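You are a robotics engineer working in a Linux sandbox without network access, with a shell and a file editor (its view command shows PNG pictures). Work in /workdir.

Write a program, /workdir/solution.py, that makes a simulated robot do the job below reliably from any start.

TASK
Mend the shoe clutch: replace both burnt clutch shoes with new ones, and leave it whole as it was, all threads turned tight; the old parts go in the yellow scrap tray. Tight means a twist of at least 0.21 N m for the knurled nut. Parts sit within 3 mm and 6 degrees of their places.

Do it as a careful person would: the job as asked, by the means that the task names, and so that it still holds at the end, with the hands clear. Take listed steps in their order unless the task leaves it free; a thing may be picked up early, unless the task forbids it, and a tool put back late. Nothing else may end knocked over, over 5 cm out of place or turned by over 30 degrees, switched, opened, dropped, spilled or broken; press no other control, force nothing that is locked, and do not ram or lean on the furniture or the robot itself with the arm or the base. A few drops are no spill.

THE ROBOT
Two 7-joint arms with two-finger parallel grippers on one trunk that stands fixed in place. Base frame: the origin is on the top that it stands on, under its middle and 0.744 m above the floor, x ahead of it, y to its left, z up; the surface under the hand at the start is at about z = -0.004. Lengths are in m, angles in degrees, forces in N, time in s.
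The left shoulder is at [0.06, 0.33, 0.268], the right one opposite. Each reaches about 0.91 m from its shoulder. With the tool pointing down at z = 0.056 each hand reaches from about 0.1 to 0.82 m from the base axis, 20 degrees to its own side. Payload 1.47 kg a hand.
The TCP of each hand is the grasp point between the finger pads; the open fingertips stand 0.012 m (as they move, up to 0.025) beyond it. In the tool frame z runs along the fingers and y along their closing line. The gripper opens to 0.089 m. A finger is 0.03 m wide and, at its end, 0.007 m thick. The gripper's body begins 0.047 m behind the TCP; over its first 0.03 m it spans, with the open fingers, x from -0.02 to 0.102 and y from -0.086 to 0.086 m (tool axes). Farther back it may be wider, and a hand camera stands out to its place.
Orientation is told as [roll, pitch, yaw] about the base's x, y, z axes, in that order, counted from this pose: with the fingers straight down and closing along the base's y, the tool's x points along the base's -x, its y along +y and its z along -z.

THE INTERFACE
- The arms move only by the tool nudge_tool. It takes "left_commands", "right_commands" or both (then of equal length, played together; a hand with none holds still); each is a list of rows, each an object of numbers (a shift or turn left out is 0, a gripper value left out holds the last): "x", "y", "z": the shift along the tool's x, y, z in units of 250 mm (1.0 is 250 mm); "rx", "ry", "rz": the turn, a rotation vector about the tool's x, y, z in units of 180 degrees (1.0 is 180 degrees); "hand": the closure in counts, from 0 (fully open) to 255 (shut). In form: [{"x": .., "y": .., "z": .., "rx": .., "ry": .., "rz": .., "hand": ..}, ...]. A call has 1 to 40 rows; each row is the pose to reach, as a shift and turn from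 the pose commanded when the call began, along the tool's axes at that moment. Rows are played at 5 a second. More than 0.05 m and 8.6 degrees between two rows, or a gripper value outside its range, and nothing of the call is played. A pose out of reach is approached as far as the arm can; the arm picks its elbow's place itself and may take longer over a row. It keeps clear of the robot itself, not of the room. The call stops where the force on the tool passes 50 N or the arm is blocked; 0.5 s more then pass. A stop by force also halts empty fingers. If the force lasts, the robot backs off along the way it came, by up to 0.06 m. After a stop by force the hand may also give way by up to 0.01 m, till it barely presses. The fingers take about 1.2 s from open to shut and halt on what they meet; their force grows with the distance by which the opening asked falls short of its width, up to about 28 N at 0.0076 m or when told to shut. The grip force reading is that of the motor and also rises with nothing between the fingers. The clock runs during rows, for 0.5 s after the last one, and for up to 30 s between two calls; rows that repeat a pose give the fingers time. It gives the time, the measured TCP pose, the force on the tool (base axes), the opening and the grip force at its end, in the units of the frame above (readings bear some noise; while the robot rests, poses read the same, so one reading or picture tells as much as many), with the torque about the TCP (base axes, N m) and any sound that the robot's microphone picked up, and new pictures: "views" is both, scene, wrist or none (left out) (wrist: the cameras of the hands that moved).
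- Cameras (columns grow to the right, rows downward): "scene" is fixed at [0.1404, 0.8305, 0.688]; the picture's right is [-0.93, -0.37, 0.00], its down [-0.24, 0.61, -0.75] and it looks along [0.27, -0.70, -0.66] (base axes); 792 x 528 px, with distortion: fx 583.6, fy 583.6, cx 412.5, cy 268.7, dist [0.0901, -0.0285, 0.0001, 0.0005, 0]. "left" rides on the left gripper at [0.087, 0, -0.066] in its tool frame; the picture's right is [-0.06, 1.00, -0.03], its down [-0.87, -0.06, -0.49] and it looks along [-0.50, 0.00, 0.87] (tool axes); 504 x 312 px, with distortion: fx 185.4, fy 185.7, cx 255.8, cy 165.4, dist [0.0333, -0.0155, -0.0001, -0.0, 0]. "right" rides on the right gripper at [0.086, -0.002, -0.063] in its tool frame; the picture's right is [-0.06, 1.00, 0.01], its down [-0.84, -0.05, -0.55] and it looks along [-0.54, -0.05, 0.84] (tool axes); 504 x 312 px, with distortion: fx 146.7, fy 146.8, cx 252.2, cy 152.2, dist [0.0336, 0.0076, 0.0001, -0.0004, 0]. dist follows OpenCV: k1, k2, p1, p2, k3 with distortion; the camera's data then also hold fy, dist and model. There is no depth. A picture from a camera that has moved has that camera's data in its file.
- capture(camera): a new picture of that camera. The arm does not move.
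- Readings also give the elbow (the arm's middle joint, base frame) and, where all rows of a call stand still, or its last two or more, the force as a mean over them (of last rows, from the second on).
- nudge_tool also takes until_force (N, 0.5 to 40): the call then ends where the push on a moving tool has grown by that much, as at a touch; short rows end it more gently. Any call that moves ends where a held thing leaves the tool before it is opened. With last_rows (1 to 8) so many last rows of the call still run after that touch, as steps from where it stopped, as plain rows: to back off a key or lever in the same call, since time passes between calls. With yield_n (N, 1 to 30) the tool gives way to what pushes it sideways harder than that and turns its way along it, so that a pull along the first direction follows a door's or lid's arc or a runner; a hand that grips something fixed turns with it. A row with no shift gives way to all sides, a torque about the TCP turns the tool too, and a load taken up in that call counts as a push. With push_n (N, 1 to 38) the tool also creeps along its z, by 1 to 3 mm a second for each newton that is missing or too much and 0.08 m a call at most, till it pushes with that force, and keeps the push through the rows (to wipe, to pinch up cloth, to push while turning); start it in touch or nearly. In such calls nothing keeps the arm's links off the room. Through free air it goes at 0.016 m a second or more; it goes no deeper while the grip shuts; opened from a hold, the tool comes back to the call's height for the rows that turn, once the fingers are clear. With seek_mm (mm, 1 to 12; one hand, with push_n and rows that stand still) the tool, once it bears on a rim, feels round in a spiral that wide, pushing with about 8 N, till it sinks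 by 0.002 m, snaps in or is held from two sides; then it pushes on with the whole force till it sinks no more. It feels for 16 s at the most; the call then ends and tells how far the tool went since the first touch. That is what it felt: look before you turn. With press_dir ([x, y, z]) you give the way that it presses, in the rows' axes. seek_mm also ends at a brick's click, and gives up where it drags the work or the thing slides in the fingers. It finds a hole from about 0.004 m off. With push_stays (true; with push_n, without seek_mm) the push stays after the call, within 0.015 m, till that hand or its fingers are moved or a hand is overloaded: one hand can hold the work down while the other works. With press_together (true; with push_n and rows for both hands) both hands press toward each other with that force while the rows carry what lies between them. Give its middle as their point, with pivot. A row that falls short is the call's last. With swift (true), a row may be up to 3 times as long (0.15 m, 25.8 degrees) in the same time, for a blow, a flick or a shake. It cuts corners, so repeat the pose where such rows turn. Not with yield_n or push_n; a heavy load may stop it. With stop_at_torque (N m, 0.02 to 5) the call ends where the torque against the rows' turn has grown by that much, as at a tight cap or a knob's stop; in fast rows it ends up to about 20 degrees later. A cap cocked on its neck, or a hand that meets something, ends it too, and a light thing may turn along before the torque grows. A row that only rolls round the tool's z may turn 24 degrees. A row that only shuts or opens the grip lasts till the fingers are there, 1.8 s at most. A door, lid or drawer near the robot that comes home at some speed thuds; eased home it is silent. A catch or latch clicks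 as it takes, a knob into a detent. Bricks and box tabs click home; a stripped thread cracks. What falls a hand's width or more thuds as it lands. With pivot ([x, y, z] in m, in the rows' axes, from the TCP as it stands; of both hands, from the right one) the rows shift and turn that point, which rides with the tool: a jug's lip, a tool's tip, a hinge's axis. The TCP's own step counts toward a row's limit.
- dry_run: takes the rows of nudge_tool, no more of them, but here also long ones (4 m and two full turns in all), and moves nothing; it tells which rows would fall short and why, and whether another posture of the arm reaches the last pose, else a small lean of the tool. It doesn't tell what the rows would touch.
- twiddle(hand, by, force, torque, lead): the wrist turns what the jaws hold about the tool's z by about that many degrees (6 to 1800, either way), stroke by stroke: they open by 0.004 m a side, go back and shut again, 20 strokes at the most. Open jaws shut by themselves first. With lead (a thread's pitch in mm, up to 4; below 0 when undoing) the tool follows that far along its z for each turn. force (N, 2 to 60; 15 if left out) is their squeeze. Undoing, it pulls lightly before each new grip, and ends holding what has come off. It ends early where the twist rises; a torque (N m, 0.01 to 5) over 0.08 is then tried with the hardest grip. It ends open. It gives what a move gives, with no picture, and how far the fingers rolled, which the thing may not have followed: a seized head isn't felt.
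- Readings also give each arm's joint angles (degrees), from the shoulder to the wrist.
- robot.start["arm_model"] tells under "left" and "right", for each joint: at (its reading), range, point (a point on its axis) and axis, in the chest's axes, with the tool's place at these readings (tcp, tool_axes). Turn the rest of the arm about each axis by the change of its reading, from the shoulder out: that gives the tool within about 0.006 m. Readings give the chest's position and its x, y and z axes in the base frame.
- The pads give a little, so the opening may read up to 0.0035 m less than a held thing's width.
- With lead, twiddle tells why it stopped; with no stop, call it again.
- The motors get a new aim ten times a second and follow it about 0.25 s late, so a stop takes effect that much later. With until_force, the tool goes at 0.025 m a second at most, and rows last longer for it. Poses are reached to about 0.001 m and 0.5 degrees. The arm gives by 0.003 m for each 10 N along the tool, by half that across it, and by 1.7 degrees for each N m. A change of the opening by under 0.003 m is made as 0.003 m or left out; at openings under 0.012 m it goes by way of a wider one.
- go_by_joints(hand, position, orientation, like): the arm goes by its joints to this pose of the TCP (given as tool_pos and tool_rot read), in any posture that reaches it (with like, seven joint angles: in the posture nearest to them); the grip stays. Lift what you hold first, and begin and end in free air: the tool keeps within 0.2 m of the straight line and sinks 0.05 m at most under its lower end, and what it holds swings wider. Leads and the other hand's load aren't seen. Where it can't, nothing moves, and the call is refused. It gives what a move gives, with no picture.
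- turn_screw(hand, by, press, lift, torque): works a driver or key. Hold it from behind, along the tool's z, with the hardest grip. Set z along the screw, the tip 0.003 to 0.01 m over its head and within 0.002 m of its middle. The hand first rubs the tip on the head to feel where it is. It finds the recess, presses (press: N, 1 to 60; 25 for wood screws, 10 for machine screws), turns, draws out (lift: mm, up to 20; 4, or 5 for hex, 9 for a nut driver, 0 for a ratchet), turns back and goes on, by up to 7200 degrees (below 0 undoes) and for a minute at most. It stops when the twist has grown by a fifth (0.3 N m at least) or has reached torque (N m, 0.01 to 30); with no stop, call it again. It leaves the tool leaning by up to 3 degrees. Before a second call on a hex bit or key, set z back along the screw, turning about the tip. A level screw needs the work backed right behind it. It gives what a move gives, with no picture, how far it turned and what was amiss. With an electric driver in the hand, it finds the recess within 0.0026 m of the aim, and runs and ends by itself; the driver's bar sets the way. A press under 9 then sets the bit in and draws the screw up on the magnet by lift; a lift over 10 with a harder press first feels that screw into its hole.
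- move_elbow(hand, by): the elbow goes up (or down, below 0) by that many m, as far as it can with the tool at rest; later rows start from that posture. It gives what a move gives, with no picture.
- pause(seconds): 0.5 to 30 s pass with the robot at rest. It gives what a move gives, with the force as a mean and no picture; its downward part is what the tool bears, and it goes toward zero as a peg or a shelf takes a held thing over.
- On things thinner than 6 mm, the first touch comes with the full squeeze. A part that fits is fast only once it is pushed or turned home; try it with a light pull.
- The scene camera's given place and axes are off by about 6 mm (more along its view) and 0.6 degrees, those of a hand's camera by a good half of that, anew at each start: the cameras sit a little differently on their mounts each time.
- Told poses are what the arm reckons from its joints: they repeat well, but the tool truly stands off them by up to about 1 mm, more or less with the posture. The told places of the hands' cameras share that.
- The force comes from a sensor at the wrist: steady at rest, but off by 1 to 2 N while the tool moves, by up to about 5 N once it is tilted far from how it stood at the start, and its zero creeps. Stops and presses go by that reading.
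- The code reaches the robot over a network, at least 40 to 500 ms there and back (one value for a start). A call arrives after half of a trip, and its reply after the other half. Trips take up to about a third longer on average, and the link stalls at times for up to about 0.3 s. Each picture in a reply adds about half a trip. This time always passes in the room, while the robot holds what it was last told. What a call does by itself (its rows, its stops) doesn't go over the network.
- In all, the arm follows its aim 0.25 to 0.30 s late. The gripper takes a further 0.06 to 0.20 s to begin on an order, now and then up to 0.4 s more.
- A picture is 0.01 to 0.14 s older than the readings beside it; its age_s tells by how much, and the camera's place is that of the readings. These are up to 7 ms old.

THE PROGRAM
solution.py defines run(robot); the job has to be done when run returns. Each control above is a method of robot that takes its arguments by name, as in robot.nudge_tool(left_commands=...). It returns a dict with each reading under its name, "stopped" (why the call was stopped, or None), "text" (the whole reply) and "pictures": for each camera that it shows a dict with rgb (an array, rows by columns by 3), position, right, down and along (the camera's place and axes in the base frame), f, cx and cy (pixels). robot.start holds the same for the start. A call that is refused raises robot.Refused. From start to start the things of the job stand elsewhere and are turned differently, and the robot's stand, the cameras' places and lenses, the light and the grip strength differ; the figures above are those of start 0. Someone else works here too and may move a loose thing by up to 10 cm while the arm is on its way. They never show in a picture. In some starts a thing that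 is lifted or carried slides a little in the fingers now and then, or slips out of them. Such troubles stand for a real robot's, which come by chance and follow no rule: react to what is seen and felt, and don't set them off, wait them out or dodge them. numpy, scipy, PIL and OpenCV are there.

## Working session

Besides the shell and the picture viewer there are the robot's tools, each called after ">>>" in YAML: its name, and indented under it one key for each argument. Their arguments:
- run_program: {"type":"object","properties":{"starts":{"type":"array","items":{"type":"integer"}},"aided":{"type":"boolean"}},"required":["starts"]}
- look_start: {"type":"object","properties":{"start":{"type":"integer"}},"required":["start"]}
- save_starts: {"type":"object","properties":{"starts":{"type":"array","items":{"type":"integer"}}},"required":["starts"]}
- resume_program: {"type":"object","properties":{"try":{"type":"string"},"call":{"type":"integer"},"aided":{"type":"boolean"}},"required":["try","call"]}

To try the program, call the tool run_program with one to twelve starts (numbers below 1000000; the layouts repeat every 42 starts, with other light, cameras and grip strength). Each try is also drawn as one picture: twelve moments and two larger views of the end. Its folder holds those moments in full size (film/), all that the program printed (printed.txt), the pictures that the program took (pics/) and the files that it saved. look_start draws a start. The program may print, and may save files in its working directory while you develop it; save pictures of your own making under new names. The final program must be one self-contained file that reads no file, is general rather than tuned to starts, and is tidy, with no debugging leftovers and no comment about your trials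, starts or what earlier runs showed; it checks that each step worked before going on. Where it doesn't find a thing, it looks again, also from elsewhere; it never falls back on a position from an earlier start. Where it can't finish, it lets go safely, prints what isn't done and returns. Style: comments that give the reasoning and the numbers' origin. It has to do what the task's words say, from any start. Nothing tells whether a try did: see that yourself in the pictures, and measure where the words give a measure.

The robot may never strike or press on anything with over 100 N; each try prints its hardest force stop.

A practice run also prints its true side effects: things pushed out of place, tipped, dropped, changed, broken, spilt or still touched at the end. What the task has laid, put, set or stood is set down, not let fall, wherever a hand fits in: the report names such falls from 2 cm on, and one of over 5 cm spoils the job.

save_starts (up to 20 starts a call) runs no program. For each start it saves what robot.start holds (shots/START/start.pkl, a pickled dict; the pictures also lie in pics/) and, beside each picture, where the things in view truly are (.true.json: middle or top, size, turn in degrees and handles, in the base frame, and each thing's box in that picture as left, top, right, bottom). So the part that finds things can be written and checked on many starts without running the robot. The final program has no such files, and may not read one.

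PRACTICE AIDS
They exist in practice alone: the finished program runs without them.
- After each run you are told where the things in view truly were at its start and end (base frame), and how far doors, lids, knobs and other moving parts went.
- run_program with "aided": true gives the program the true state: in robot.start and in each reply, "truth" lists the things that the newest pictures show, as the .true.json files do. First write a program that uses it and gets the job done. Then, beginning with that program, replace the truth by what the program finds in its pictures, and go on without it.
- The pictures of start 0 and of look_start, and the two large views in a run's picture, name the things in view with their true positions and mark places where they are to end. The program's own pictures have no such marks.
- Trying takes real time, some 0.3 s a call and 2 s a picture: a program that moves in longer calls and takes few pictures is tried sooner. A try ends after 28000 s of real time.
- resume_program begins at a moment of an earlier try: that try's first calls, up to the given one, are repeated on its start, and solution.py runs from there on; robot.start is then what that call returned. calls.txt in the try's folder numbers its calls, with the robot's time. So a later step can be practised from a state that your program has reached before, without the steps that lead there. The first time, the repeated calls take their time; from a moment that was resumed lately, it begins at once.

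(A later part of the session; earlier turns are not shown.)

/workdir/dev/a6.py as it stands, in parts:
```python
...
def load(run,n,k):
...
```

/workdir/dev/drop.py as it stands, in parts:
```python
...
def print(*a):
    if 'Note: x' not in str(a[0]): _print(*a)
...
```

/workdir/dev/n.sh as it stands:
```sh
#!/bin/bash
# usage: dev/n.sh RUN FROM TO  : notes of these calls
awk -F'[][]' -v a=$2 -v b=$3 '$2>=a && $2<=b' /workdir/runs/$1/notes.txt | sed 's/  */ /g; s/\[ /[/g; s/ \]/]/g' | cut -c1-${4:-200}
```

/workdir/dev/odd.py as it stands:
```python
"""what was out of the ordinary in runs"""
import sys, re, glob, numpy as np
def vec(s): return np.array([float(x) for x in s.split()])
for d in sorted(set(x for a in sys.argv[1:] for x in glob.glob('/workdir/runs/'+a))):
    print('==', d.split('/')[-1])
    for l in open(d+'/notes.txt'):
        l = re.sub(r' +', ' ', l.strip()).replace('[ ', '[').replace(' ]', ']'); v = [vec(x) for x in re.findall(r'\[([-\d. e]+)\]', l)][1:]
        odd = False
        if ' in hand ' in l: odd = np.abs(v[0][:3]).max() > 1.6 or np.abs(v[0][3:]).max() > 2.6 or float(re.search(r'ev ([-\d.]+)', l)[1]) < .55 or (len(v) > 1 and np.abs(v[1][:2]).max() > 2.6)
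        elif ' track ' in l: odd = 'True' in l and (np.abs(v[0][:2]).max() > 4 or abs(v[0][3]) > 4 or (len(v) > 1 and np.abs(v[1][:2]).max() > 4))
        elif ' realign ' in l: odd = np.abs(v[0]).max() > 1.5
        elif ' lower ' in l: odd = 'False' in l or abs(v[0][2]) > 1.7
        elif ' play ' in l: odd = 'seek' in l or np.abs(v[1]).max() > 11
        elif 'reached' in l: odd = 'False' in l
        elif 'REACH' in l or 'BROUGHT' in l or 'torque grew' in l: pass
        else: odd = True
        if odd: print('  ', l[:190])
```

>>> run_program:
  starts: [4,6,8,10,11,19,22,26,30,33,38,39]
  aided: true

```text
start 4: the program ran to its end; ended at 906 s after 390 calls; force stops 0; side effects: none; picture: runs/028_start4/film.png
truly, at the start (base frame, m): side plate middle [0.201, 0.256, 0.059], turned -78.0 degrees; clutch drum middle [0.201, 0.257, 0.058], turned -78.0 degrees; relined clutch shoe middle [0.099, 0.084, 0.008], turned 93.0 degrees; relined clutch shoe middle [0.335, 0.254, 0.008], turned 13.0 degrees; relined clutch shoe middle [0.167, 0.249, 0.042], turned -168.0 degrees; knurled nut middle [0.201, 0.257, 0.088], turned -78.0 degrees; burnt clutch shoe middle [0.212, 0.289, 0.042], turned 72.0 degrees; yellow scrap tray top [0.131, 0.536, 0.002], turned -73.0 degrees; wheel hood middle [0.351, -0.155, 0.07], turned -122.0 degrees; leaflet middle [0.499, 0.317, 0.131], turned -70.0 degrees; peg holder middle [0.373, -0.234, 0.015], turned -122.0 degrees; tool rest middle [0.344, -0.281, 0.038], turned -122.0 degrees; yellow scrap tray middle [0.131, 0.536, 0.012], turned -73.0 degrees
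truly, at the end (base frame, m): side plate middle [0.201, 0.256, 0.059], turned -78.0 degrees; clutch drum middle [0.547, -0.37, 0.022], turned -90.0 degrees; relined clutch shoe middle [0.225, 0.231, 0.042], turned -48.0 degrees; relined clutch shoe middle [0.212, 0.29, 0.042], turned 72.0 degrees; relined clutch shoe middle [0.167, 0.249, 0.042], turned -168.0 degrees; knurled nut middle [0.219, 0.076, 0.005], turned -39.0 degrees; burnt clutch shoe middle [0.104, 0.527, 0.012], turned 17.0 degrees; burnt clutch shoe middle [0.15, 0.541, 0.012], turned 17.0 degrees; yellow scrap tray top [0.131, 0.536, 0.002], turned -73.0 degrees; tool rest middle [0.344, -0.281, 0.038], turned -122.0 degrees; leaflet middle [0.499, 0.317, 0.131], turned -70.0 degrees; peg holder middle [0.373, -0.234, 0.015], turned -122.0 degrees; wheel hood middle [0.351, -0.155, 0.07], turned -122.0 degrees; wheel flange middle [0.388, -0.734, 0.032], turned -168.0 degrees; leaflet middle [0.741, -0.514, 0.131], turned -78.0 degrees
Stopped: there is no place for the drum. Not done: put back the drum, tighten the nut, check the work.

start 6: the program ran to its end; ended at 775 s after 344 calls; force stops 0; side effects: none; picture: runs/028_start6/film.png
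truly, at the start (base frame, m): side plate middle [0.253, 0.218, 0.053], turned -86.0 degrees; clutch drum middle [0.253, 0.219, 0.052], turned -86.0 degrees; relined clutch shoe middle [0.382, 0.118, 0.002], turned -3.0 degrees; relined clutch shoe middle [0.27, 0.025, 0.002], turned -152.0 degrees; knurled nut middle [0.253, 0.219, 0.082], turned -86.0 degrees; burnt clutch shoe middle [0.272, 0.191, 0.036], turned -56.0 degrees; burnt clutch shoe middle [0.268, 0.249, 0.036], turned 64.0 degrees; yellow scrap tray top [0.199, 0.511, -0.004], turned -75.0 degrees; leaflet middle [0.559, 0.135, 0.125], turned -93.0 degrees; wheel hood middle [0.315, -0.225, 0.064], turned -72.0 degrees; yellow scrap tray middle [0.199, 0.511, 0.006], turned -75.0 degrees; peg holder middle [0.391, -0.258, 0.009], turned -72.0 degrees; tool rest middle [0.408, -0.31, 0.032], turned -72.0 degrees
truly, at the end (base frame, m): side plate middle [0.253, 0.219, 0.053], turned -86.0 degrees; clutch drum middle [0.253, 0.219, 0.052], turned -87.0 degrees; relined clutch shoe middle [0.269, 0.25, 0.036], turned 64.0 degrees; relined clutch shoe middle [0.273, 0.19, 0.036], turned -56.0 degrees; relined clutch shoe middle [0.218, 0.216, 0.036], turned -176.0 degrees; knurled nut middle [0.253, 0.219, 0.082], turned 21.0 degrees; burnt clutch shoe middle [0.217, 0.518, 0.006], turned 15.0 degrees; burnt clutch shoe middle [0.173, 0.504, 0.006], turned 15.0 degrees; yellow scrap tray top [0.199, 0.511, -0.004], turned -75.0 degrees; yellow scrap tray middle [0.199, 0.511, 0.006], turned -75.0 degrees; leaflet middle [0.559, 0.135, 0.125], turned -93.0 degrees
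The nut took 0.39 N m.
The clutch is mended.

start 8: the program ran to its end; ended at 538 s after 232 calls; force stops 0; side effects: none; picture: runs/028_start8/film.png
truly, at the start (base frame, m): side plate middle [0.257, 0.199, 0.057], turned -135.0 degrees; clutch drum middle [0.258, 0.199, 0.055], turned -135.0 degrees; relined clutch shoe middle [0.193, 0.113, 0.006], turned -80.0 degrees; relined clutch shoe middle [0.167, 0.235, 0.006], turned -30.0 degrees; relined clutch shoe middle [0.233, 0.224, 0.04], turned 135.0 degrees; knurled nut middle [0.258, 0.199, 0.086], turned -135.0 degrees; yellow scrap tray top [0.441, 0.405, 0.0], turned -144.0 degrees; leaflet middle [0.333, -0.018, 0.129], turned -144.0 degrees; yellow scrap tray middle [0.441, 0.405, 0.01], turned -144.0 degrees
truly, at the end (base frame, m): side plate middle [0.059, 0.115, 0.003], turned -110.0 degrees; clutch drum middle [0.301, 0.468, 0.02], turned 60.0 degrees; relined clutch shoe middle [0.249, 0.166, 0.04], turned -105.0 degrees; relined clutch shoe middle [0.167, 0.235, 0.006], turned -30.0 degrees; relined clutch shoe middle [0.233, 0.224, 0.04], turned 135.0 degrees; knurled nut middle [0.384, 0.249, 0.003], turned -50.0 degrees; burnt clutch shoe middle [0.452, 0.388, 0.01], turned -54.0 degrees; burnt clutch shoe middle [0.425, 0.428, 0.01], turned -54.0 degrees; yellow scrap tray top [0.441, 0.405, 0.0], turned -144.0 degrees; leaflet middle [0.333, -0.018, 0.129], turned -144.0 degrees; yellow scrap tray middle [0.441, 0.405, 0.01], turned -144.0 degrees
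Note: the drum slipped out of the fingers; looking for it.
Note: the drum slipped out of the fingers; looking for it.
Stopped: no hand has room to move the new shoe. Not done: fit the new shoes, put back the side plate, put back the drum, tighten the nut, check the work.

start 10: the program ran to its end; ended at 960 s after 425 calls; force stops 0; side effects: none; picture: runs/028_start10/film.png
truly, at the start (base frame, m): side plate middle [0.264, 0.315, 0.058], turned -94.0 degrees; clutch drum middle [0.265, 0.316, 0.057], turned -94.0 degrees; relined clutch shoe middle [0.289, -0.049, 0.007], turned 51.0 degrees; relined clutch shoe middle [0.181, 0.071, 0.007], turned -63.0 degrees; knurled nut middle [0.265, 0.316, 0.087], turned -94.0 degrees; burnt clutch shoe middle [0.279, 0.285, 0.041], turned -64.0 degrees; yellow scrap tray top [0.276, 0.636, 0.001], turned -107.0 degrees; wheel hood middle [0.163, -0.147, 0.069], turned -87.0 degrees; leaflet middle [0.453, 0.257, 0.13], turned -97.0 degrees; yellow scrap tray middle [0.276, 0.636, 0.011], turned -107.0 degrees; tool rest middle [0.23, -0.253, 0.037], turned -87.0 degrees
truly, at the end (base frame, m): side plate middle [0.264, 0.315, 0.058], turned -95.0 degrees; clutch drum middle [0.265, 0.316, 0.057], turned -94.0 degrees; relined clutch shoe middle [0.28, 0.284, 0.041], turned -64.0 degrees; relined clutch shoe middle [0.23, 0.318, 0.041], turned 176.0 degrees; knurled nut middle [0.265, 0.316, 0.087], turned 24.0 degrees; burnt clutch shoe middle [0.295, 0.632, 0.011], turned -17.0 degrees; burnt clutch shoe middle [0.252, 0.644, 0.011], turned 163.0 degrees; yellow scrap tray top [0.276, 0.636, 0.001], turned -107.0 degrees; leaflet middle [0.453, 0.257, 0.13], turned -97.0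 degrees; yellow scrap tray middle [0.276, 0.636, 0.011], turned -107.0 degrees; leaflet middle [0.521, -0.555, 0.13], turned -94.0 degrees; tool rest middle [0.23, -0.253, 0.037], turned -87.0 degrees
Note: the new shoe slipped out of the fingers; looking for it.
The nut took 0.36 N m.
The clutch is mended.

start 11: the program ran to its end; ended at 457 s after 187 calls; force stops 0; side effects: none; picture: runs/028_start11/film.png
truly, at the start (base frame, m): side plate middle [0.298, 0.149, 0.057], turned -100.0 degrees; clutch drum middle [0.299, 0.149, 0.056], turned -100.0 degrees; relined clutch shoe middle [0.227, -0.042, 0.006], turned 21.0 degrees; relined clutch shoe middle [0.149, -0.156, 0.006], turned 120.0 degrees; knurled nut middle [0.299, 0.149, 0.086], turned -100.0 degrees; yellow scrap tray top [0.354, 0.435, 0.0], turned -81.0 degrees; yellow scrap tray middle [0.354, 0.435, 0.01], turned -81.0 degrees; leaflet middle [0.525, 0.148, 0.129], turned -111.0 degrees; wheel hood middle [0.257, -0.239, 0.068], turned -103.0 degrees
truly, at the end (base frame, m): side plate middle [0.298, 0.149, 0.057], turned -100.0 degrees; clutch drum middle [0.117, 0.038, 0.02], turned -120.0 degrees; relined clutch shoe middle [0.227, -0.042, 0.006], turned 21.0 degrees; relined clutch shoe middle [0.149, -0.156, 0.006], turned 120.0 degrees; relined clutch shoe middle [0.264, 0.155, 0.04], turned 170.0 degrees; knurled nut middle [0.34, 0.264, 0.003], turned 2.0 degrees; burnt clutch shoe middle [0.31, 0.118, 0.04], turned -70.0 degrees; burnt clutch shoe middle [0.32, 0.175, 0.04], turned 50.0 degrees; yellow scrap tray top [0.354, 0.435, 0.0], turned -81.0 degrees; leaflet middle [0.525, 0.148, 0.129], turned -111.0 degrees; yellow scrap tray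 middle [0.354, 0.435, 0.01], turned -81.0 degrees; tool rest middle [0.293, -0.36, 0.036], turned -103.0 degrees; wheel hood middle [0.257, -0.239, 0.068], turned -103.0 degrees; peg holder middle [0.304, -0.306, 0.013], turned -103.0 degrees
Note: the side plate slipped out of the fingers; looking for it.
Stopped: the side plate is not to be seen. Not done: take off the side plate, find the burnt shoes, lay the burnt shoes in the tray, fit the new shoes, put back the side plate, put back the drum, tighten the nut, check the work.

start 19: the program ran to its end; ended at 1142 s after 461 calls; force stops 0; side effects: none; picture: runs/028_start19/film.png
truly, at the start (base frame, m): side plate middle [0.293, 0.172, 0.059], turned -102.0 degrees; clutch drum middle [0.294, 0.172, 0.058], turned -102.0 degrees; relined clutch shoe middle [0.105, 0.131, 0.009], turned 31.0 degrees; relined clutch shoe middle [0.32, 0.0, 0.009], turned -165.0 degrees; knurled nut middle [0.294, 0.172, 0.088], turned -102.0 degrees; burnt clutch shoe middle [0.316, 0.197, 0.043], turned 48.0 degrees; yellow scrap tray top [0.343, 0.454, 0.003], turned -93.0 degrees; yellow scrap tray middle [0.343, 0.454, 0.013], turned -93.0 degrees; leaflet middle [0.59, 0.221, 0.132], turned -115.0 degrees; wheel hood middle [0.199, -0.254, 0.071], turned -91.0 degrees
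truly, at the end (base frame, m): side plate middle [0.293, 0.172, 0.059], turned -102.0 degrees; clutch drum middle [0.371, 0.273, 0.057], turned -155.0 degrees; relined clutch shoe middle [0.317, 0.198, 0.043], turned 48.0 degrees; relined clutch shoe middle [0.304, 0.138, 0.043], turned -71.0 degrees; relined clutch shoe middle [0.259, 0.179, 0.043], turned 169.0 degrees; knurled nut middle [0.428, 0.225, 0.005], turned 22.0 degrees; burnt clutch shoe middle [0.318, 0.456, 0.013], turned -3.0 degrees; burnt clutch shoe middle [0.366, 0.454, 0.013], turned -3.0 degrees; yellow scrap tray top [0.343, 0.454, 0.003], turned -93.0 degrees; tool rest middle [0.258, -0.366, 0.038], turned -91.0 degrees; wheel hood middle [0.199, -0.254, 0.071], turned -91.0 degrees; yellow scrap tray middle [0.343, 0.454, 0.013], turned -93.0 degrees; leaflet middle [0.59, 0.221, 0.132], turned -115.0 degrees; peg holder middle [0.259, -0.311, 0.016], turned -91.0 degrees; leaflet middle [0.443, -0.714, 0.132], turned -103.0 degrees
Note: the burnt shoe slipped out of the fingers; looking for it.
Stopped: the drum is not to be seen. Not done: put back the drum, tighten the nut, check the work.

start 22: the program ran to its end; ended at 862 s after 401 calls; force stops 0; side effects: none; picture: runs/028_start22/film.png
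truly, at the start (base frame, m): side plate middle [0.324, 0.208, 0.052], turned -103.0 degrees; clutch drum middle [0.325, 0.209, 0.051], turned -103.0 degrees; relined clutch shoe middle [0.271, 0.12, 0.001], turned 52.0 degrees; relined clutch shoe middle [0.312, -0.063, 0.001], turned -29.0 degrees; relined clutch shoe middle [0.291, 0.216, 0.035], turned 167.0 degrees; knurled nut middle [0.325, 0.209, 0.081], turned -103.0 degrees; burnt clutch shoe middle [0.348, 0.233, 0.035], turned 47.0 degrees; yellow scrap tray top [0.371, 0.476, -0.005], turned -118.0 degrees; leaflet middle [0.523, 0.032, 0.124], turned -99.0 degrees; yellow scrap tray middle [0.371, 0.476, 0.005], turned -118.0 degrees
truly, at the end (base frame, m): side plate middle [0.324, 0.208, 0.052], turned -103.0 degrees; clutch drum middle [0.325, 0.209, 0.051], turned -103.0 degrees; relined clutch shoe middle [0.335, 0.175, 0.035], turned -73.0 degrees; relined clutch shoe middle [0.291, 0.216, 0.035], turned 167.0 degrees; knurled nut middle [0.325, 0.209, 0.081], turned 1.0 degrees; burnt clutch shoe middle [0.39, 0.468, 0.005], turned -28.0 degrees; burnt clutch shoe middle [0.347, 0.491, 0.005], turned -29.0 degrees; yellow scrap tray top [0.368, 0.48, -0.005], turned -120.0 degrees; leaflet middle [0.523, 0.032, 0.124], turned -99.0 degrees; yellow scrap tray middle [0.368, 0.48, 0.005], turned -120.0 degrees; tool rest middle [0.311, -0.36, 0.031], turned -75.0 degrees; wheel hood middle [0.223, -0.27, 0.063], turned -75.0 degrees; peg holder middle [0.296, -0.307, 0.008], turned -75.0 degrees; leaflet middle [0.447, -0.691, 0.124], turned -103.0 degrees
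Note: the drum slipped out of the fingers; looking for it.
Note: the side plate slipped out of the fingers; looking for it.
The nut took 0.35 N m.
The clutch is mended.

start 26: the program ran to its end; ended at 684 s after 351 calls; force stops 0; side effects: none; picture: runs/028_start26/film.png
truly, at the start (base frame, m): side plate middle [0.233, 0.153, 0.058], turned -81.0 degrees; clutch drum middle [0.233, 0.154, 0.057], turned -81.0 degrees; relined clutch shoe middle [0.336, 0.056, 0.007], turned 12.0 degrees; relined clutch shoe middle [0.136, 0.079, 0.007], turned 92.0 degrees; knurled nut middle [0.233, 0.154, 0.087], turned -81.0 degrees; burnt clutch shoe middle [0.245, 0.185, 0.041], turned 69.0 degrees; yellow scrap tray top [0.196, 0.429, 0.001], turned -62.0 degrees; leaflet middle [0.489, 0.097, 0.13], turned -71.0 degrees; wheel hood middle [0.299, -0.242, 0.069], turned -58.0 degrees; yellow scrap tray middle [0.196, 0.429, 0.011], turned -62.0 degrees; tool rest middle [0.41, -0.302, 0.037], turned -58.0 degrees; peg holder middle [0.38, -0.256, 0.014], turned -58.0 degrees
truly, at the end (base frame, m): side plate middle [0.233, 0.153, 0.058], turned -81.0 degrees; clutch drum middle [0.401, -0.376, 0.026], turned 131.0 degrees; relined clutch shoe middle [0.246, 0.187, 0.041], turned 69.0 degrees; relined clutch shoe middle [0.256, 0.127, 0.041], turned -51.0 degrees; relined clutch shoe middle [0.199, 0.148, 0.041], turned -171.0 degrees; knurled nut middle [0.291, 0.304, 0.004], turned 30.0 degrees; burnt clutch shoe middle [0.172, 0.418, 0.011], turned 28.0 degrees; burnt clutch shoe middle [0.217, 0.441, 0.011], turned 28.0 degrees; yellow scrap tray top [0.196, 0.429, 0.001], turned -62.0 degrees; tool rest middle [0.41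, -0.301, 0.037], turned -58.0 degrees; wheel hood middle [0.299, -0.241, 0.069], turned -58.0 degrees; peg holder middle [0.38, -0.255, 0.014], turned -58.0 degrees; leaflet middle [0.681, -0.636, 0.13], turned -81.0 degrees; leaflet middle [0.489, 0.097, 0.13], turned -71.0 degrees
Stopped: there is no place for the drum. Not done: put back the drum, tighten the nut, check the work.

start 30: the program ran to its end; ended at 1010 s after 379 calls; force stops 0; side effects: none; picture: runs/028_start30/film.png
truly, at the start (base frame, m): side plate middle [0.249, 0.145, 0.052], turned -136.0 degrees; clutch drum middle [0.249, 0.145, 0.051], turned -136.0 degrees; relined clutch shoe middle [0.156, 0.07, 0.002], turned 153.0 degrees; relined clutch shoe middle [-0.094, 0.068, 0.002], turned 29.0 degrees; knurled nut middle [0.249, 0.145, 0.081], turned -136.0 degrees; burnt clutch shoe middle [0.282, 0.153, 0.036], turned 14.0 degrees; yellow scrap tray top [0.472, 0.357, -0.004], turned -142.0 degrees; leaflet middle [0.449, -0.045, 0.124], turned -130.0 degrees; yellow scrap tray middle [0.472, 0.357, 0.006], turned -142.0 degrees
truly, at the end (base frame, m): side plate middle [0.248, 0.145, 0.052], turned -135.0 degrees; clutch drum middle [0.399, 0.181, 0.049], turned 120.0 degrees; relined clutch shoe middle [0.283, 0.154, 0.036], turned 14.0 degrees; relined clutch shoe middle [0.24, 0.111, 0.036], turned -106.0 degrees; relined clutch shoe middle [0.225, 0.17, 0.036], turned 134.0 degrees; knurled nut middle [0.336, 0.229, -0.002], turned -109.0 degrees; burnt clutch shoe middle [0.486, 0.342, 0.006], turned -52.0 degrees; burnt clutch shoe middle [0.458, 0.377, 0.006], turned -53.0 degrees; yellow scrap tray top [0.473, 0.357, -0.004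], turned -142.0 degrees; leaflet middle [0.449, -0.045, 0.124], turned -130.0 degrees; yellow scrap tray middle [0.473, 0.357, 0.006], turned -142.0 degrees
Stopped: the drum is not to be seen. Not done: put back the drum, tighten the nut, check the work.

start 33: the program ran to its end; ended at 359 s after 148 calls; force stops 1, the hardest at 72 N; side effects: none; picture: runs/028_start33/film.png
truly, at the start (base frame, m): side plate middle [0.195, 0.275, 0.052], turned -80.0 degrees; clutch drum middle [0.195, 0.275, 0.051], turned -80.0 degrees; relined clutch shoe middle [0.207, 0.039, 0.001], turned 3.0 degrees; relined clutch shoe middle [0.237, 0.16, 0.001], turned -84.0 degrees; knurled nut middle [0.195, 0.275, 0.081], turned -80.0 degrees; yellow scrap tray top [0.118, 0.58, -0.005], turned -70.0 degrees; leaflet middle [0.46, 0.336, 0.124], turned -100.0 degrees; wheel hood middle [0.277, -0.226, 0.063], turned -32.0 degrees; tool rest middle [0.403, -0.232, 0.031], turned -32.0 degrees; peg holder middle [0.357, -0.203, 0.008], turned -32.0 degrees; yellow scrap tray middle [0.118, 0.58, 0.005], turned -70.0 degrees
truly, at the end (base frame, m): side plate middle [0.195, 0.276, 0.052], turned -80.0 degrees; clutch drum middle [0.201, 0.205, 0.057], turned -6.0 degrees; relined clutch shoe middle [0.207, 0.039, 0.001], turned 3.0 degrees; relined clutch shoe middle [0.237, 0.16, 0.001], turned -84.0 degrees; relined clutch shoe middle [0.161, 0.269, 0.035], turned -170.0 degrees; knurled nut middle [0.293, 0.07, -0.002], turned 43.0 degrees; burnt clutch shoe middle [0.217, 0.25, 0.035], turned -50.0 degrees; yellow scrap tray top [0.118, 0.58, -0.005], turned -70.0 degrees; leaflet middle [0.46, 0.336, 0.124], turned -100.0 degrees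; wheel hood middle [0.277, -0.226, 0.063], turned -32.0 degrees; tool rest middle [0.403, -0.232, 0.031], turned -32.0 degrees; yellow scrap tray middle [0.118, 0.58, 0.005], turned -70.0 degrees; leaflet middle [0.661, -0.504, 0.124], turned -80.0 degrees
Note: the drum slipped out of the fingers; looking for it.
Stopped: the left arm was stopped on its way: stopped (left hand): the force on the tool passed its limit at 72 N (the readings are from after the stop); the commanded pose is now the measured one. Not done: take off the drum, find the side plate, take off the side plate, find the burnt shoes, lay the burnt shoes in the tray, fit the new shoes, put back the side plate, put back the drum, tighten the nut, check the work.

start 38: the program ran to its end; ended at 817 s after 376 calls; force stops 0; side effects: none; picture: runs/028_start38/film.png
truly, at the start (base frame, m): side plate middle [0.242, 0.12, 0.055], turned -95.0 degrees; clutch drum middle [0.242, 0.12, 0.054], turned -95.0 degrees; relined clutch shoe middle [0.297, -0.047, 0.005], turned 170.0 degrees; relined clutch shoe middle [0.202, -0.098, 0.005], turned -47.0 degrees; knurled nut middle [0.242, 0.12, 0.084], turned -95.0 degrees; burnt clutch shoe middle [0.262, 0.148, 0.039], turned 55.0 degrees; yellow scrap tray top [0.242, 0.415, -0.001], turned -85.0 degrees; leaflet middle [0.519, 0.005, 0.127], turned -104.0 degrees; yellow scrap tray middle [0.242, 0.415, 0.009], turned -85.0 degrees
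truly, at the end (base frame, m): side plate middle [0.242, 0.12, 0.055], turned -96.0 degrees; clutch drum middle [0.242, 0.12, 0.054], turned -95.0 degrees; relined clutch shoe middle [0.256, 0.089, 0.039], turned -65.0 degrees; relined clutch shoe middle [0.263, 0.149, 0.039], turned 55.0 degrees; relined clutch shoe middle [0.207, 0.123, 0.039], turned 174.0 degrees; knurled nut middle [0.242, 0.12, 0.084], turned -8.0 degrees; burnt clutch shoe middle [0.265, 0.418, 0.009], turned 6.0 degrees; burnt clutch shoe middle [0.217, 0.413, 0.009], turned 5.0 degrees; yellow scrap tray top [0.242, 0.415, -0.001], turned -85.0 degrees; leaflet middle [0.519, 0.005, 0.127], turned -104.0 degrees; yellow scrap tray middle [0.242, 0.415, 0.009], turned -85.0 degrees
Note: the new shoe slipped out of the fingers; looking for it.
The nut took 0.35 N m.
The clutch is mended.

start 39: the program ran to its end; ended at 759 s after 345 calls; force stops 0; side effects: none; picture: runs/028_start39/film.png
truly, at the start (base frame, m): side plate middle [0.273, 0.155, 0.052], turned -139.0 degrees; clutch drum middle [0.274, 0.155, 0.051], turned -139.0 degrees; relined clutch shoe middle [0.138, 0.221, 0.001], turned -149.0 degrees; relined clutch shoe middle [0.157, 0.081, 0.001], turned -141.0 degrees; relined clutch shoe middle [0.251, 0.182, 0.035], turned 131.0 degrees; knurled nut middle [0.274, 0.155, 0.081], turned -139.0 degrees; burnt clutch shoe middle [0.307, 0.162, 0.035], turned 11.0 degrees; yellow scrap tray top [0.485, 0.354, -0.005], turned -134.0 degrees; leaflet middle [0.425, -0.059, 0.124], turned -152.0 degrees; yellow scrap tray middle [0.485, 0.354, 0.005], turned -134.0 degrees
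truly, at the end (base frame, m): side plate middle [0.273, 0.155, 0.052], turned -139.0 degrees; clutch drum middle [0.274, 0.155, 0.051], turned -139.0 degrees; relined clutch shoe middle [0.263, 0.123, 0.035], turned -109.0 degrees; relined clutch shoe middle [0.251, 0.182, 0.035], turned 131.0 degrees; knurled nut middle [0.274, 0.155, 0.081], turned -31.0 degrees; burnt clutch shoe middle [0.465, 0.373, 0.005], turned -44.0 degrees; burnt clutch shoe middle [0.502, 0.338, 0.005], turned -44.0 degrees; yellow scrap tray top [0.485, 0.354, -0.005], turned -134.0 degrees; leaflet middle [0.425, -0.059, 0.124], turned -152.0 degrees; yellow scrap tray middle [0.485, 0.354, 0.005], turned -134.0 degrees; wheel hood middle [-0.044, -0.105, 0.063], turned -137.0 degrees
The nut took 0.34 N m.
The clutch is mended.
```

```bash
cd /workdir; cp -r dev/src dev/src_028; python3 dev/odd.py '028_start4' '028_start26' | tail -70
```

```text
== 028_start26
   [173] t=368.0 lower burnt shoe True [0.82 0.07 -2.99 -0.01 0.07 -0.] | true-est [-0.89 -1. 2.95] yaw -0.5 tilt 0
   [266] t=560.8 in hand drum [0. 0. 0. 0. 0. 0.] ev -0.02 gap 30.90 | true-est [-23.63 2.78 -44.1] yaw -8.1 tilt 65
   [267] t=562.2 play right 2 [0.05 -3.23 8.06 0.8 -0.2 0.38] None {} -> z 177.30 gap 30.90 F [-2.4 2.1 16.1] T -0.01 j7 -104.00
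   [268] t=562.2 in hand drum [0. 0. 0. 0. 0. 0.] ev -0.03 gap 30.90 | true-est [-23.49 3.39 -43.9] yaw -8.6 tilt 66
   [269] t=563.7 play right 2 [1.1 -2.8 7.86 0.8 -0.1 -0.15] None {} -> z 171.20 gap 30.90 F [-1.8 4. 17.6] T -0.03 j7 -103.70
   [270] t=563.7 in hand drum [0. 0. 0. 0. 0. 0.] ev 0.06 gap 30.90 | true-est [-24.78 2.61 -39.8] yaw -9.6 tilt 72
   [271] t=565.1 play right 2 [0.1 0.13 0. -0. -0. -0.02] None {} -> z 171.20 gap 30.90 F [-1.9 3.7 17.2] T -0.03 j7 -103.70
   [273] t=566.0 in hand drum [0. 0. 0. 0. 0. 0.] ev 0.06 gap 30.90 | true-est [-25.76 3.31 -39.] yaw -9.5 tilt 72
   [275] t=567.5 in hand drum [0. 0. 0. 0. 0. 0.] ev 0.07 gap 30.90 | true-est [-25.63 3.45 -39.] yaw -9.6 tilt 72
   [277] t=569.0 in hand drum [0. 0. 0. 0. 0. 0.] ev 0.07 gap 30.90 | true-est [-25.25 2.76 -39.] yaw -10.0 tilt 72
   [280] t=571.3 in hand drum [0. 0. 0. 0. 0. 0.] ev 0.07 gap 30.90 | true-est [-25.35 2.77 -39.] yaw -10.1 tilt 72
   [282] t=572.8 in hand drum [0. 0. 0. 0. 0. 0.] ev 0.07 gap 30.90 | true-est [-25.45 2.77 -39.] yaw -10.1 tilt 72
   [284] t=574.2 in hand drum [0. 0. 0. 0. 0. 0.] ev 0.06 gap 30.90 | true-est [-25.45 2.77 -39.] yaw -10.1 tilt 72
   [287] t=576.5 in hand drum [0. 0. 0. 0. 0. 0.] ev 0.06 gap 30.90 | true-est [-25.38 2.68 -39.] yaw -10.0 tilt 72
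   [289] t=578.0 in hand drum [0. 0. 0. 0. 0. 0.] ev 0.05 gap 30.90 | true-est [-25.28 2.68 -39.] yaw -10.1 tilt 72
   [291] t=579.6 in hand drum [0. 0. 0. 0. 0. 0.] ev 0.07 gap 30.90 | true-est [-25.28 2.68 -39.] yaw -10.1 tilt 72
   [294] t=581.9 in hand drum [0. 0. 0. 0. 0. 0.] ev 0.07 gap 30.90 | true-est [-25.28 2.68 -39.] yaw -10.1 tilt 72
   [296] t=583.4 in hand drum [0. 0. 0. 0. 0. 0.] ev 0.07 gap 30.90 | true-est [-25.28 2.68 -39.] yaw -10.1 tilt 72
   [298] t=584.8 in hand drum [0. 0. 0. 0. 0. 0.] ev 0.05 gap 30.90 | true-est [-25.28 2.68 -39.] yaw -10.1 tilt 72
   [301] t=587.1 in hand drum [0. 0. 0. 0. 0. 0.] ev 0.07 gap 30.90 | true-est [-25.28 2.68 -39.] yaw -10.1 tilt 72
   [303] t=588.6 in hand drum [0. 0. 0. 0. 0. 0.] ev 0.07 gap 30.90 | true-est [-25.28 2.68 -39.] yaw -10.1 tilt 72
   [305] t=590.0 in hand drum [0. 0. 0. 0. 0. 0.] ev 0.07 gap 30.90 | true-est [-25.28 2.68 -39.] yaw -10.1 tilt 72
   [306] t=591.5 NOT brought
   [308] t=593.5 in hand drum [0. 0. 0. 0. 0. 0.] ev 0.05 gap 30.90 | true-est [-24.69 -6.21 -38.5] yaw -9.9 tilt 72
   [310] t=598.4 lower drum False [0.08 -0.67 24.73 -0.07 0.07 0.] | true-est [-25.22 -6.44 -36.8] yaw -11.0 tilt 74
   [323] t=624.3 in hand drum [0. 0. 0. 0. 0. 0.] ev 0.01 gap 30.90 | true-est [25.76 6.82 -37.3] yaw -10.9 tilt 74
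   [325] t=629.2 lower drum False [-0.63 0.06 24.73 0. 0. -0.1] | true-est [26. 6.9 -37.8] yaw -10.9 tilt 74
   [337] t=650.5 in hand drum [0. 0. 0. 0. 0. 0.] ev 0.02 gap 30.90 | true-est [15.51 21.33 -37.4] yaw -10.8 tilt 74
   [339] t=654.6 lower drum False [-0.54 -0.28 24.63 0.14 0. 0.2] | true-est [15.11 21.48 -37.7] yaw -11.2 tilt 74
   [351] t=683.5 nudge_tool heard: thud
   [351] t=683.5 cpu 42 s
== 028_start4
   [104] t=274.4 nudge_tool right hand out of reach, approached as far as the arm can: row 4 (row 4: the arm would meet the other arm; short by 0.005 m and 0.0 degrees)
   [285] t=710.5 in hand drum [0. 0. 0. 0. 0. 0.] ev -0.05 gap 30.70 | true-est [25.58 5.97 -42.] yaw 5.8 tilt 69
   [287] t=712.8 in hand drum [0. 0. 0. 0. 0. 0.] ev -0.04 gap 30.70 | true-est [25.7 5.82 -41.9] yaw 4.7 tilt 70
   [288] t=715.2 play right 2 [-1.14 2.04 4.9 -0.3 -0.7 0.04] None {} -> z 175.10 gap 30.70 F [3.4 1.8 12.8] T -0.03 j7 64.10
   [289] t=715.2 in hand drum [0. 0. 0. 0. 0. 0.] ev -0.05 gap 30.70 | true-est [25.64 5.43 -39.7] yaw 4.8 tilt 71
   [290] t=717.6 play right 2 [-0.17 0.01 0. -0. -0. 0.02] None {} -> z 175.10 gap 30.70 F [3.3 1.9 12.7] T -0.00 j7 64.00
   [293] t=720.5 in hand drum [0. 0. 0. 0. 0. 0.] ev -0.04 gap 30.70 | true-est [25.62 6.15 -40.6] yaw 4.6 tilt 71
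   [295] t=722.7 in hand drum [0. 0. 0. 0. 0. 0.] ev -0.04 gap 30.70 | true-est [25.52 6.05 -40.7] yaw 4.6 tilt 71
   [297] t=725.1 in hand drum [0. 0. 0. 0. 0. 0.] ev -0.05 gap 30.70 | true-est [25.42 5.95 -40.7] yaw 4.6 tilt 71
   [301] t=730.4 in hand drum [0. 0. 0. 0. 0. 0.] ev -0.04 gap 30.70 | true-est [25.42 5.95 -40.6] yaw 4.6 tilt 71
   [303] t=732.7 in hand drum [0. 0. 0. 0. 0. 0.] ev -0.04 gap 30.70 | true-est [25.42 5.95 -40.6] yaw 4.6 tilt 71
   [305] t=735.2 in hand drum [0. 0. 0. 0. 0. 0.] ev -0.03 gap 30.70 | true-est [25.42 5.95 -40.6] yaw 4.6 tilt 71
   [309] t=740.4 in hand drum [0. 0. 0. 0. 0. 0.] ev -0.03 gap 30.70 | true-est [25.34 5.79 -40.6] yaw 4.6 tilt 71
   [311] t=742.8 in hand drum [0. 0. 0. 0. 0. 0.] ev -0.04 gap 30.70 | true-est [25.34 5.79 -40.6] yaw 4.6 tilt 71
   [313] t=745.1 in hand drum [0. 0. 0. 0. 0. 0.] ev -0.05 gap 30.70 | true-est [25.34 5.79 -40.6] yaw 4.6 tilt 71
   [317] t=750.3 in hand drum [0. 0. 0. 0. 0. 0.] ev -0.03 gap 30.70 | true-est [25.28 5.77 -40.6] yaw 4.6 tilt 71
   [319] t=752.6 in hand drum [0. 0. 0. 0. 0. 0.] ev -0.02 gap 30.70 | true-est [25.28 5.67 -40.6] yaw 4.6 tilt 71
   [321] t=755.0 in hand drum [0. 0. 0. 0. 0. 0.] ev -0.03 gap 30.70 | true-est [25.28 5.67 -40.6] yaw 4.6 tilt 71
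   [325] t=760.3 in hand drum [0. 0. 0. 0. 0. 0.] ev -0.03 gap 30.70 | true-est [25.18 5.67 -40.6] yaw 4.6 tilt 71
   [327] t=762.6 in hand drum [0. 0. 0. 0. 0. 0.] ev -0.02 gap 30.70 | true-est [25.18 5.67 -40.6] yaw 4.6 tilt 71
   [329] t=764.9 in hand drum [0. 0. 0. 0. 0. 0.] ev -0.02 gap 30.70 | true-est [25.18 5.67 -40.6] yaw 4.6 tilt 71
   [330] t=767.4 NOT brought
   [333] t=772.4 in hand drum [0. 0. 0. 0. 0. 0.] ev 0.06 gap 30.70 | true-est [22.93 -12.84 -40.6] yaw 4.8 tilt 71
   [345] t=805.4 in hand drum [0. 0. 0. 0. 0. 0.] ev 0.04 gap 30.70 | true-est [22.68 13.32 -40.5] yaw 5.1 tilt 70
   [347] t=811.5 lower drum False [0.85 0.56 29.23 -0.01 -0.22 -0.1] | true-est [21.92 12.48 -40.6] yaw 5.1 tilt 70
   [360] t=838.5 in hand drum [0. 0. 0. 0. 0. 0.] ev 0.01 gap 30.70 | true-est [21.71 12.76 -41.9] yaw 5.1 tilt 70
   [362] t=841.6 in hand drum [0. 0. 0. 0. 0. 0.] ev 0.04 gap 30.70 | true-est [22.78 12.72 -41.] yaw 5.0 tilt 70
   [364] t=846.9 lower drum False [0.38 -0.18 29.33 0.05 0.09 -0.1] | true-est [22.16 13.03 -41.7] yaw 5.1 tilt 70
   [377] t=872.7 in hand drum [0. 0. 0. 0. 0. 0.] ev 0.09 gap 30.70 | true-est [16. 19.88 -41.3] yaw 4.9 tilt 70
   [379] t=877.9 lower drum False [0.41 -0.81 29.33 -0.31 0.06 0.1] | true-est [16.51 19.67 -41.7] yaw 4.9 tilt 70
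   [390] t=905.7 nudge_tool heard: thud
   [390] t=905.7 cpu 48 s
```

```bash
cd /workdir; dev/n.sh 028_start26 256 266; dev/n.sh 028_start4 275 285; cat > dev/lg.py <<'E'
"""raw calls: python3 dev/lg.py RUN FROM TO"""
import pickle,sys,numpy as np
L=pickle.load(open(f'/workdir/runs/{sys.argv[1]}/log.pkl','rb'))
for i in range(int(sys.argv[2]),min(int(sys.argv[3])+1,len(L))):
    n,kw,r=L[i]
    if not isinstance(r,dict) or n=='capture': print(i,n,kw.get('camera',r if isinstance(r,str) else '')); continue
    s=kw.get('hand') or ('left' if 'left_commands' in kw else 'right')
    print(i,n[:5],s[0],r['time_s'],(np.array(r[s+'_tool_pos'])*1000).round().astype(int),np.round(r[s+'_tool_rot']).astype(int),np.round(r[s+'_joint angles']).astype(int),'gap %.1f'%(r[s+'_finger_gap']*1000),r[s+'_wrist_force'],r[s+'_torque'],r[s+'_grasp_force'])
E
python3 dev/lg.py 028_start26 256 266; python3 dev/lg.py 028_start4 275 285
```

```text
[256] t=544.4 play right 3 [0. 0. 0. 0. 0. 0.] 46 {} -> z 79.80 gap 46.50 F [0.1 -0.3 -0.2] T -0.00 j7 -115.90 
[257] t=547.6 play right 12 [-0.63 0.08 -58.76 -0. 0. -0.] None {'until_force': 10} -> z 138.20 gap 46.50 F [-0.4 -0.5 -0.3] T -0.01 j7 -116.50 
[258] t=547.6 track side plate True [0.11 -0.42 0. -0.2] ev 0.84 | true-est [-0.97 -0.77 0.18] yaw 0.3 tilt 0
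[258] t=547.6 REACH drum right cost 3.14 [48.85 165.21 -3.23]
[260] t=549.3 track drum True [-0.03 -0.13 0. -0.32] ev 0.95 | true-est [0.06 0.88 0.23] yaw 0.2 tilt 0
[261] t=550.5 play right 2 [-0.07 -0.12 -0. 0. -0. 0.32] None {} -> z 119.50 gap 46.50 F [0.1 -0.2 0.] T -0.01 j7 -103.30 
[262] t=554.4 play right 16 [0. 0. 62.23 0. -0. 0.] None {'until_force': 5} -> z 57.40 gap 46.50 F [0. -0.2 0.] T 0.00 j7 -102.60 
[263] t=556.2 play right 3 [0. 0. 0. 0. 0. 0.] 22 {} -> z 57.60 gap 30.90 F [-0.2 -1.6 2.2] T -0.05 j7 -102.30 
[263] t=556.2 reached True drum right cost 3.14 [48.9 164.91 -3.23]
[264] t=559.6 play right 13 [-0.57 -0.79 -62.23 -0. 0. -0.07] None {'until_force': 12} -> z 119.90 gap 30.90 F [-0.1 -0.3 -4.4] T -0.01 j7 -102.70 
[266] t=560.8 in hand drum [0. 0. 0. 0. 0. 0.] ev -0.02 gap 30.90 | true-est [-23.63 2.78 -44.1] yaw -8.1 tilt 65
[266] t=560.8 realign right [-0.24 -0.21 0.01] -0.23 -> [233.3 153.61 -3.17]
[277] t=692.0 track drum True [0.17 -0.2 0. -0.03] ev 0.86 | true-est [0.55 0.04 0.03] yaw -0.0 tilt 0
[278] t=694.9 play right 2 [0.25 0.09 -0. 0. -0. 0.03] None {} -> z 120.20 gap 46.20 F [0.4 -0.7 -0.3] T 0.00 j7 82.10 
[279] t=699.2 play right 16 [0. 0. 62. 0. 0. -0.] None {'until_force': 5} -> z 58.20 gap 46.20 F [0.4 -0.4 -0.6] T 0.00 j7 82.30 
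[280] t=701.8 play right 3 [0. 0. 0. 0. 0. 0.] 22 {} -> z 58.60 gap 31.80 F [0.2 -0.9 1.2] T -0.01 j7 82.30 
[280] t=701.8 reached True drum right cost 3.64 [398.42 94.93 -2.03]
[281] t=705.4 play right 13 [-0.23 0.31 -62. 0. -0.1 0.13] None {'until_force': 12} -> z 120.50 gap 31.80 F [0.3 -0.5 -4.7] T -0.01 j7 82.10 
[285] t=710.5 in hand drum [0. 0. 0. 0. 0. 0.] ev -0.05 gap 30.70 | true-est [25.58 5.97 -42.] yaw 5.8 tilt 69
[285] t=710.5 realign right [-0.21 0.1 0.01] -0.09 -> [201.03 256.58 -1.87]
256 nudge r 544.4 [234 154  80] [0 0 9] [  65   20    6  118   -4   42 -116] gap 46.5 [0.1, -0.3, -0.2] [0.03, 0.02, 0.0] 0.1
257 nudge r 547.6 [234 154 138] [0 0 9] [  64   14    7  115   -3   51 -116] gap 46.5 [-0.4, -0.5, -0.3] [0.07, -0.06, -0.01] 0.1
258 capture right
259 go_by r 549.3 [ 49 164 119] [ 0  0 15] [  89   13    3  120   -1   47 -103] gap 46.5 [0.0, -0.3, -0.9] [0.05, 0.0, -0.01] 0.0
260 capture right
261 nudge r 550.5 [ 49 164 120] [ 0  0 15] [  88   12    3  120   -1   47 -103] gap 46.5 [0.1, -0.2, 0.0] [0.03, 0.01, -0.01] 0.1
262 nudge r 554.4 [ 50 165  57] [ 0  0 15] [  88   20    4  123   -2   38 -103] gap 46.5 [0.0, -0.2, 0.0] [0.03, 0.0, 0.0] 0.1
263 nudge r 556.2 [ 50 164  58] [ 0  0 15] [  88   19    4  123   -2   38 -102] gap 30.9 [-0.2, -1.6, 2.2] [-0.1, -0.02, -0.05] 25.2
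264 nudge r 559.6 [ 50 164 120] [ 0  0 15] [  86   12    5  120   -1   47 -103] gap 30.9 [-0.1, -0.3, -4.4] [0.04, -0.02, -0.01] 25.9
265 go_by r 560.8 [234 157 178] [ 1  0 -6] [  72   11   -2  112    1   56 -104] gap 30.9 [-2.7, 2.5, 5.5] [0.15, 0.16, -0.03] 25.2
266 capture right
275 go_by l 689.2 [-279  669  400] [  0   0 -45] [-112    2  -24   86    1   92   -1] gap 86.6 [-0.5, 0.2, 1.3] [-0.04, -0.09, -0.01] 0.1
276 go_by r 692.0 [399  96 121] [  0   0 150] [ 50  21   2 108  -1  51  82] gap 46.2 [0.3, -0.8, -0.4] [0.12, 0.05, -0.01] 0.1
277 capture right
278 nudge r 694.9 [399  95 120] [  0   0 150] [ 50  21   2 108  -1  51  82] gap 46.2 [0.4, -0.7, -0.3] [0.08, 0.06, 0.0] 0.1
279 nudge r 699.2 [398  95  58] [  0   0 150] [ 50  27   2 111  -1  42  82] gap 46.2 [0.4, -0.4, -0.6] [0.06, 0.06, 0.0] 0.1
280 nudge r 701.8 [398  95  59] [  0   0 150] [ 50  27   2 111  -1  42  82] gap 31.8 [0.2, -0.9, 1.2] [-0.16, 0.24, -0.01] 28.0
281 nudge r 705.4 [398  95 120] [  0   0 150] [ 49  21   2 108  -1  51  82] gap 31.8 [0.3, -0.5, -4.7] [0.07, 0.05, -0.01] 27.7
282 go_by l 707.2 [-279  669  400] [  0   0 -45] [-112    2  -24   86    1   92   -1] gap 86.6 [-0.4, 0.2, 1.3] [-0.05, -0.06, -0.01] 0.0
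283 go_by r 709.1 [256 258 140] [   4    9 -165] [79 33 -5 87 -8 59 64] gap 31.8 [7.8, -3.3, -2.2] [-0.11, -0.18, 0.17] 27.9
284 go_by r 710.5 [203 258 175] [  -1    0 -168] [77 28 -1 88  1 63 64] gap 30.7 [2.6, 1.6, 1.3] [0.27, 0.09, 0.02] 25.8
285 capture right
```

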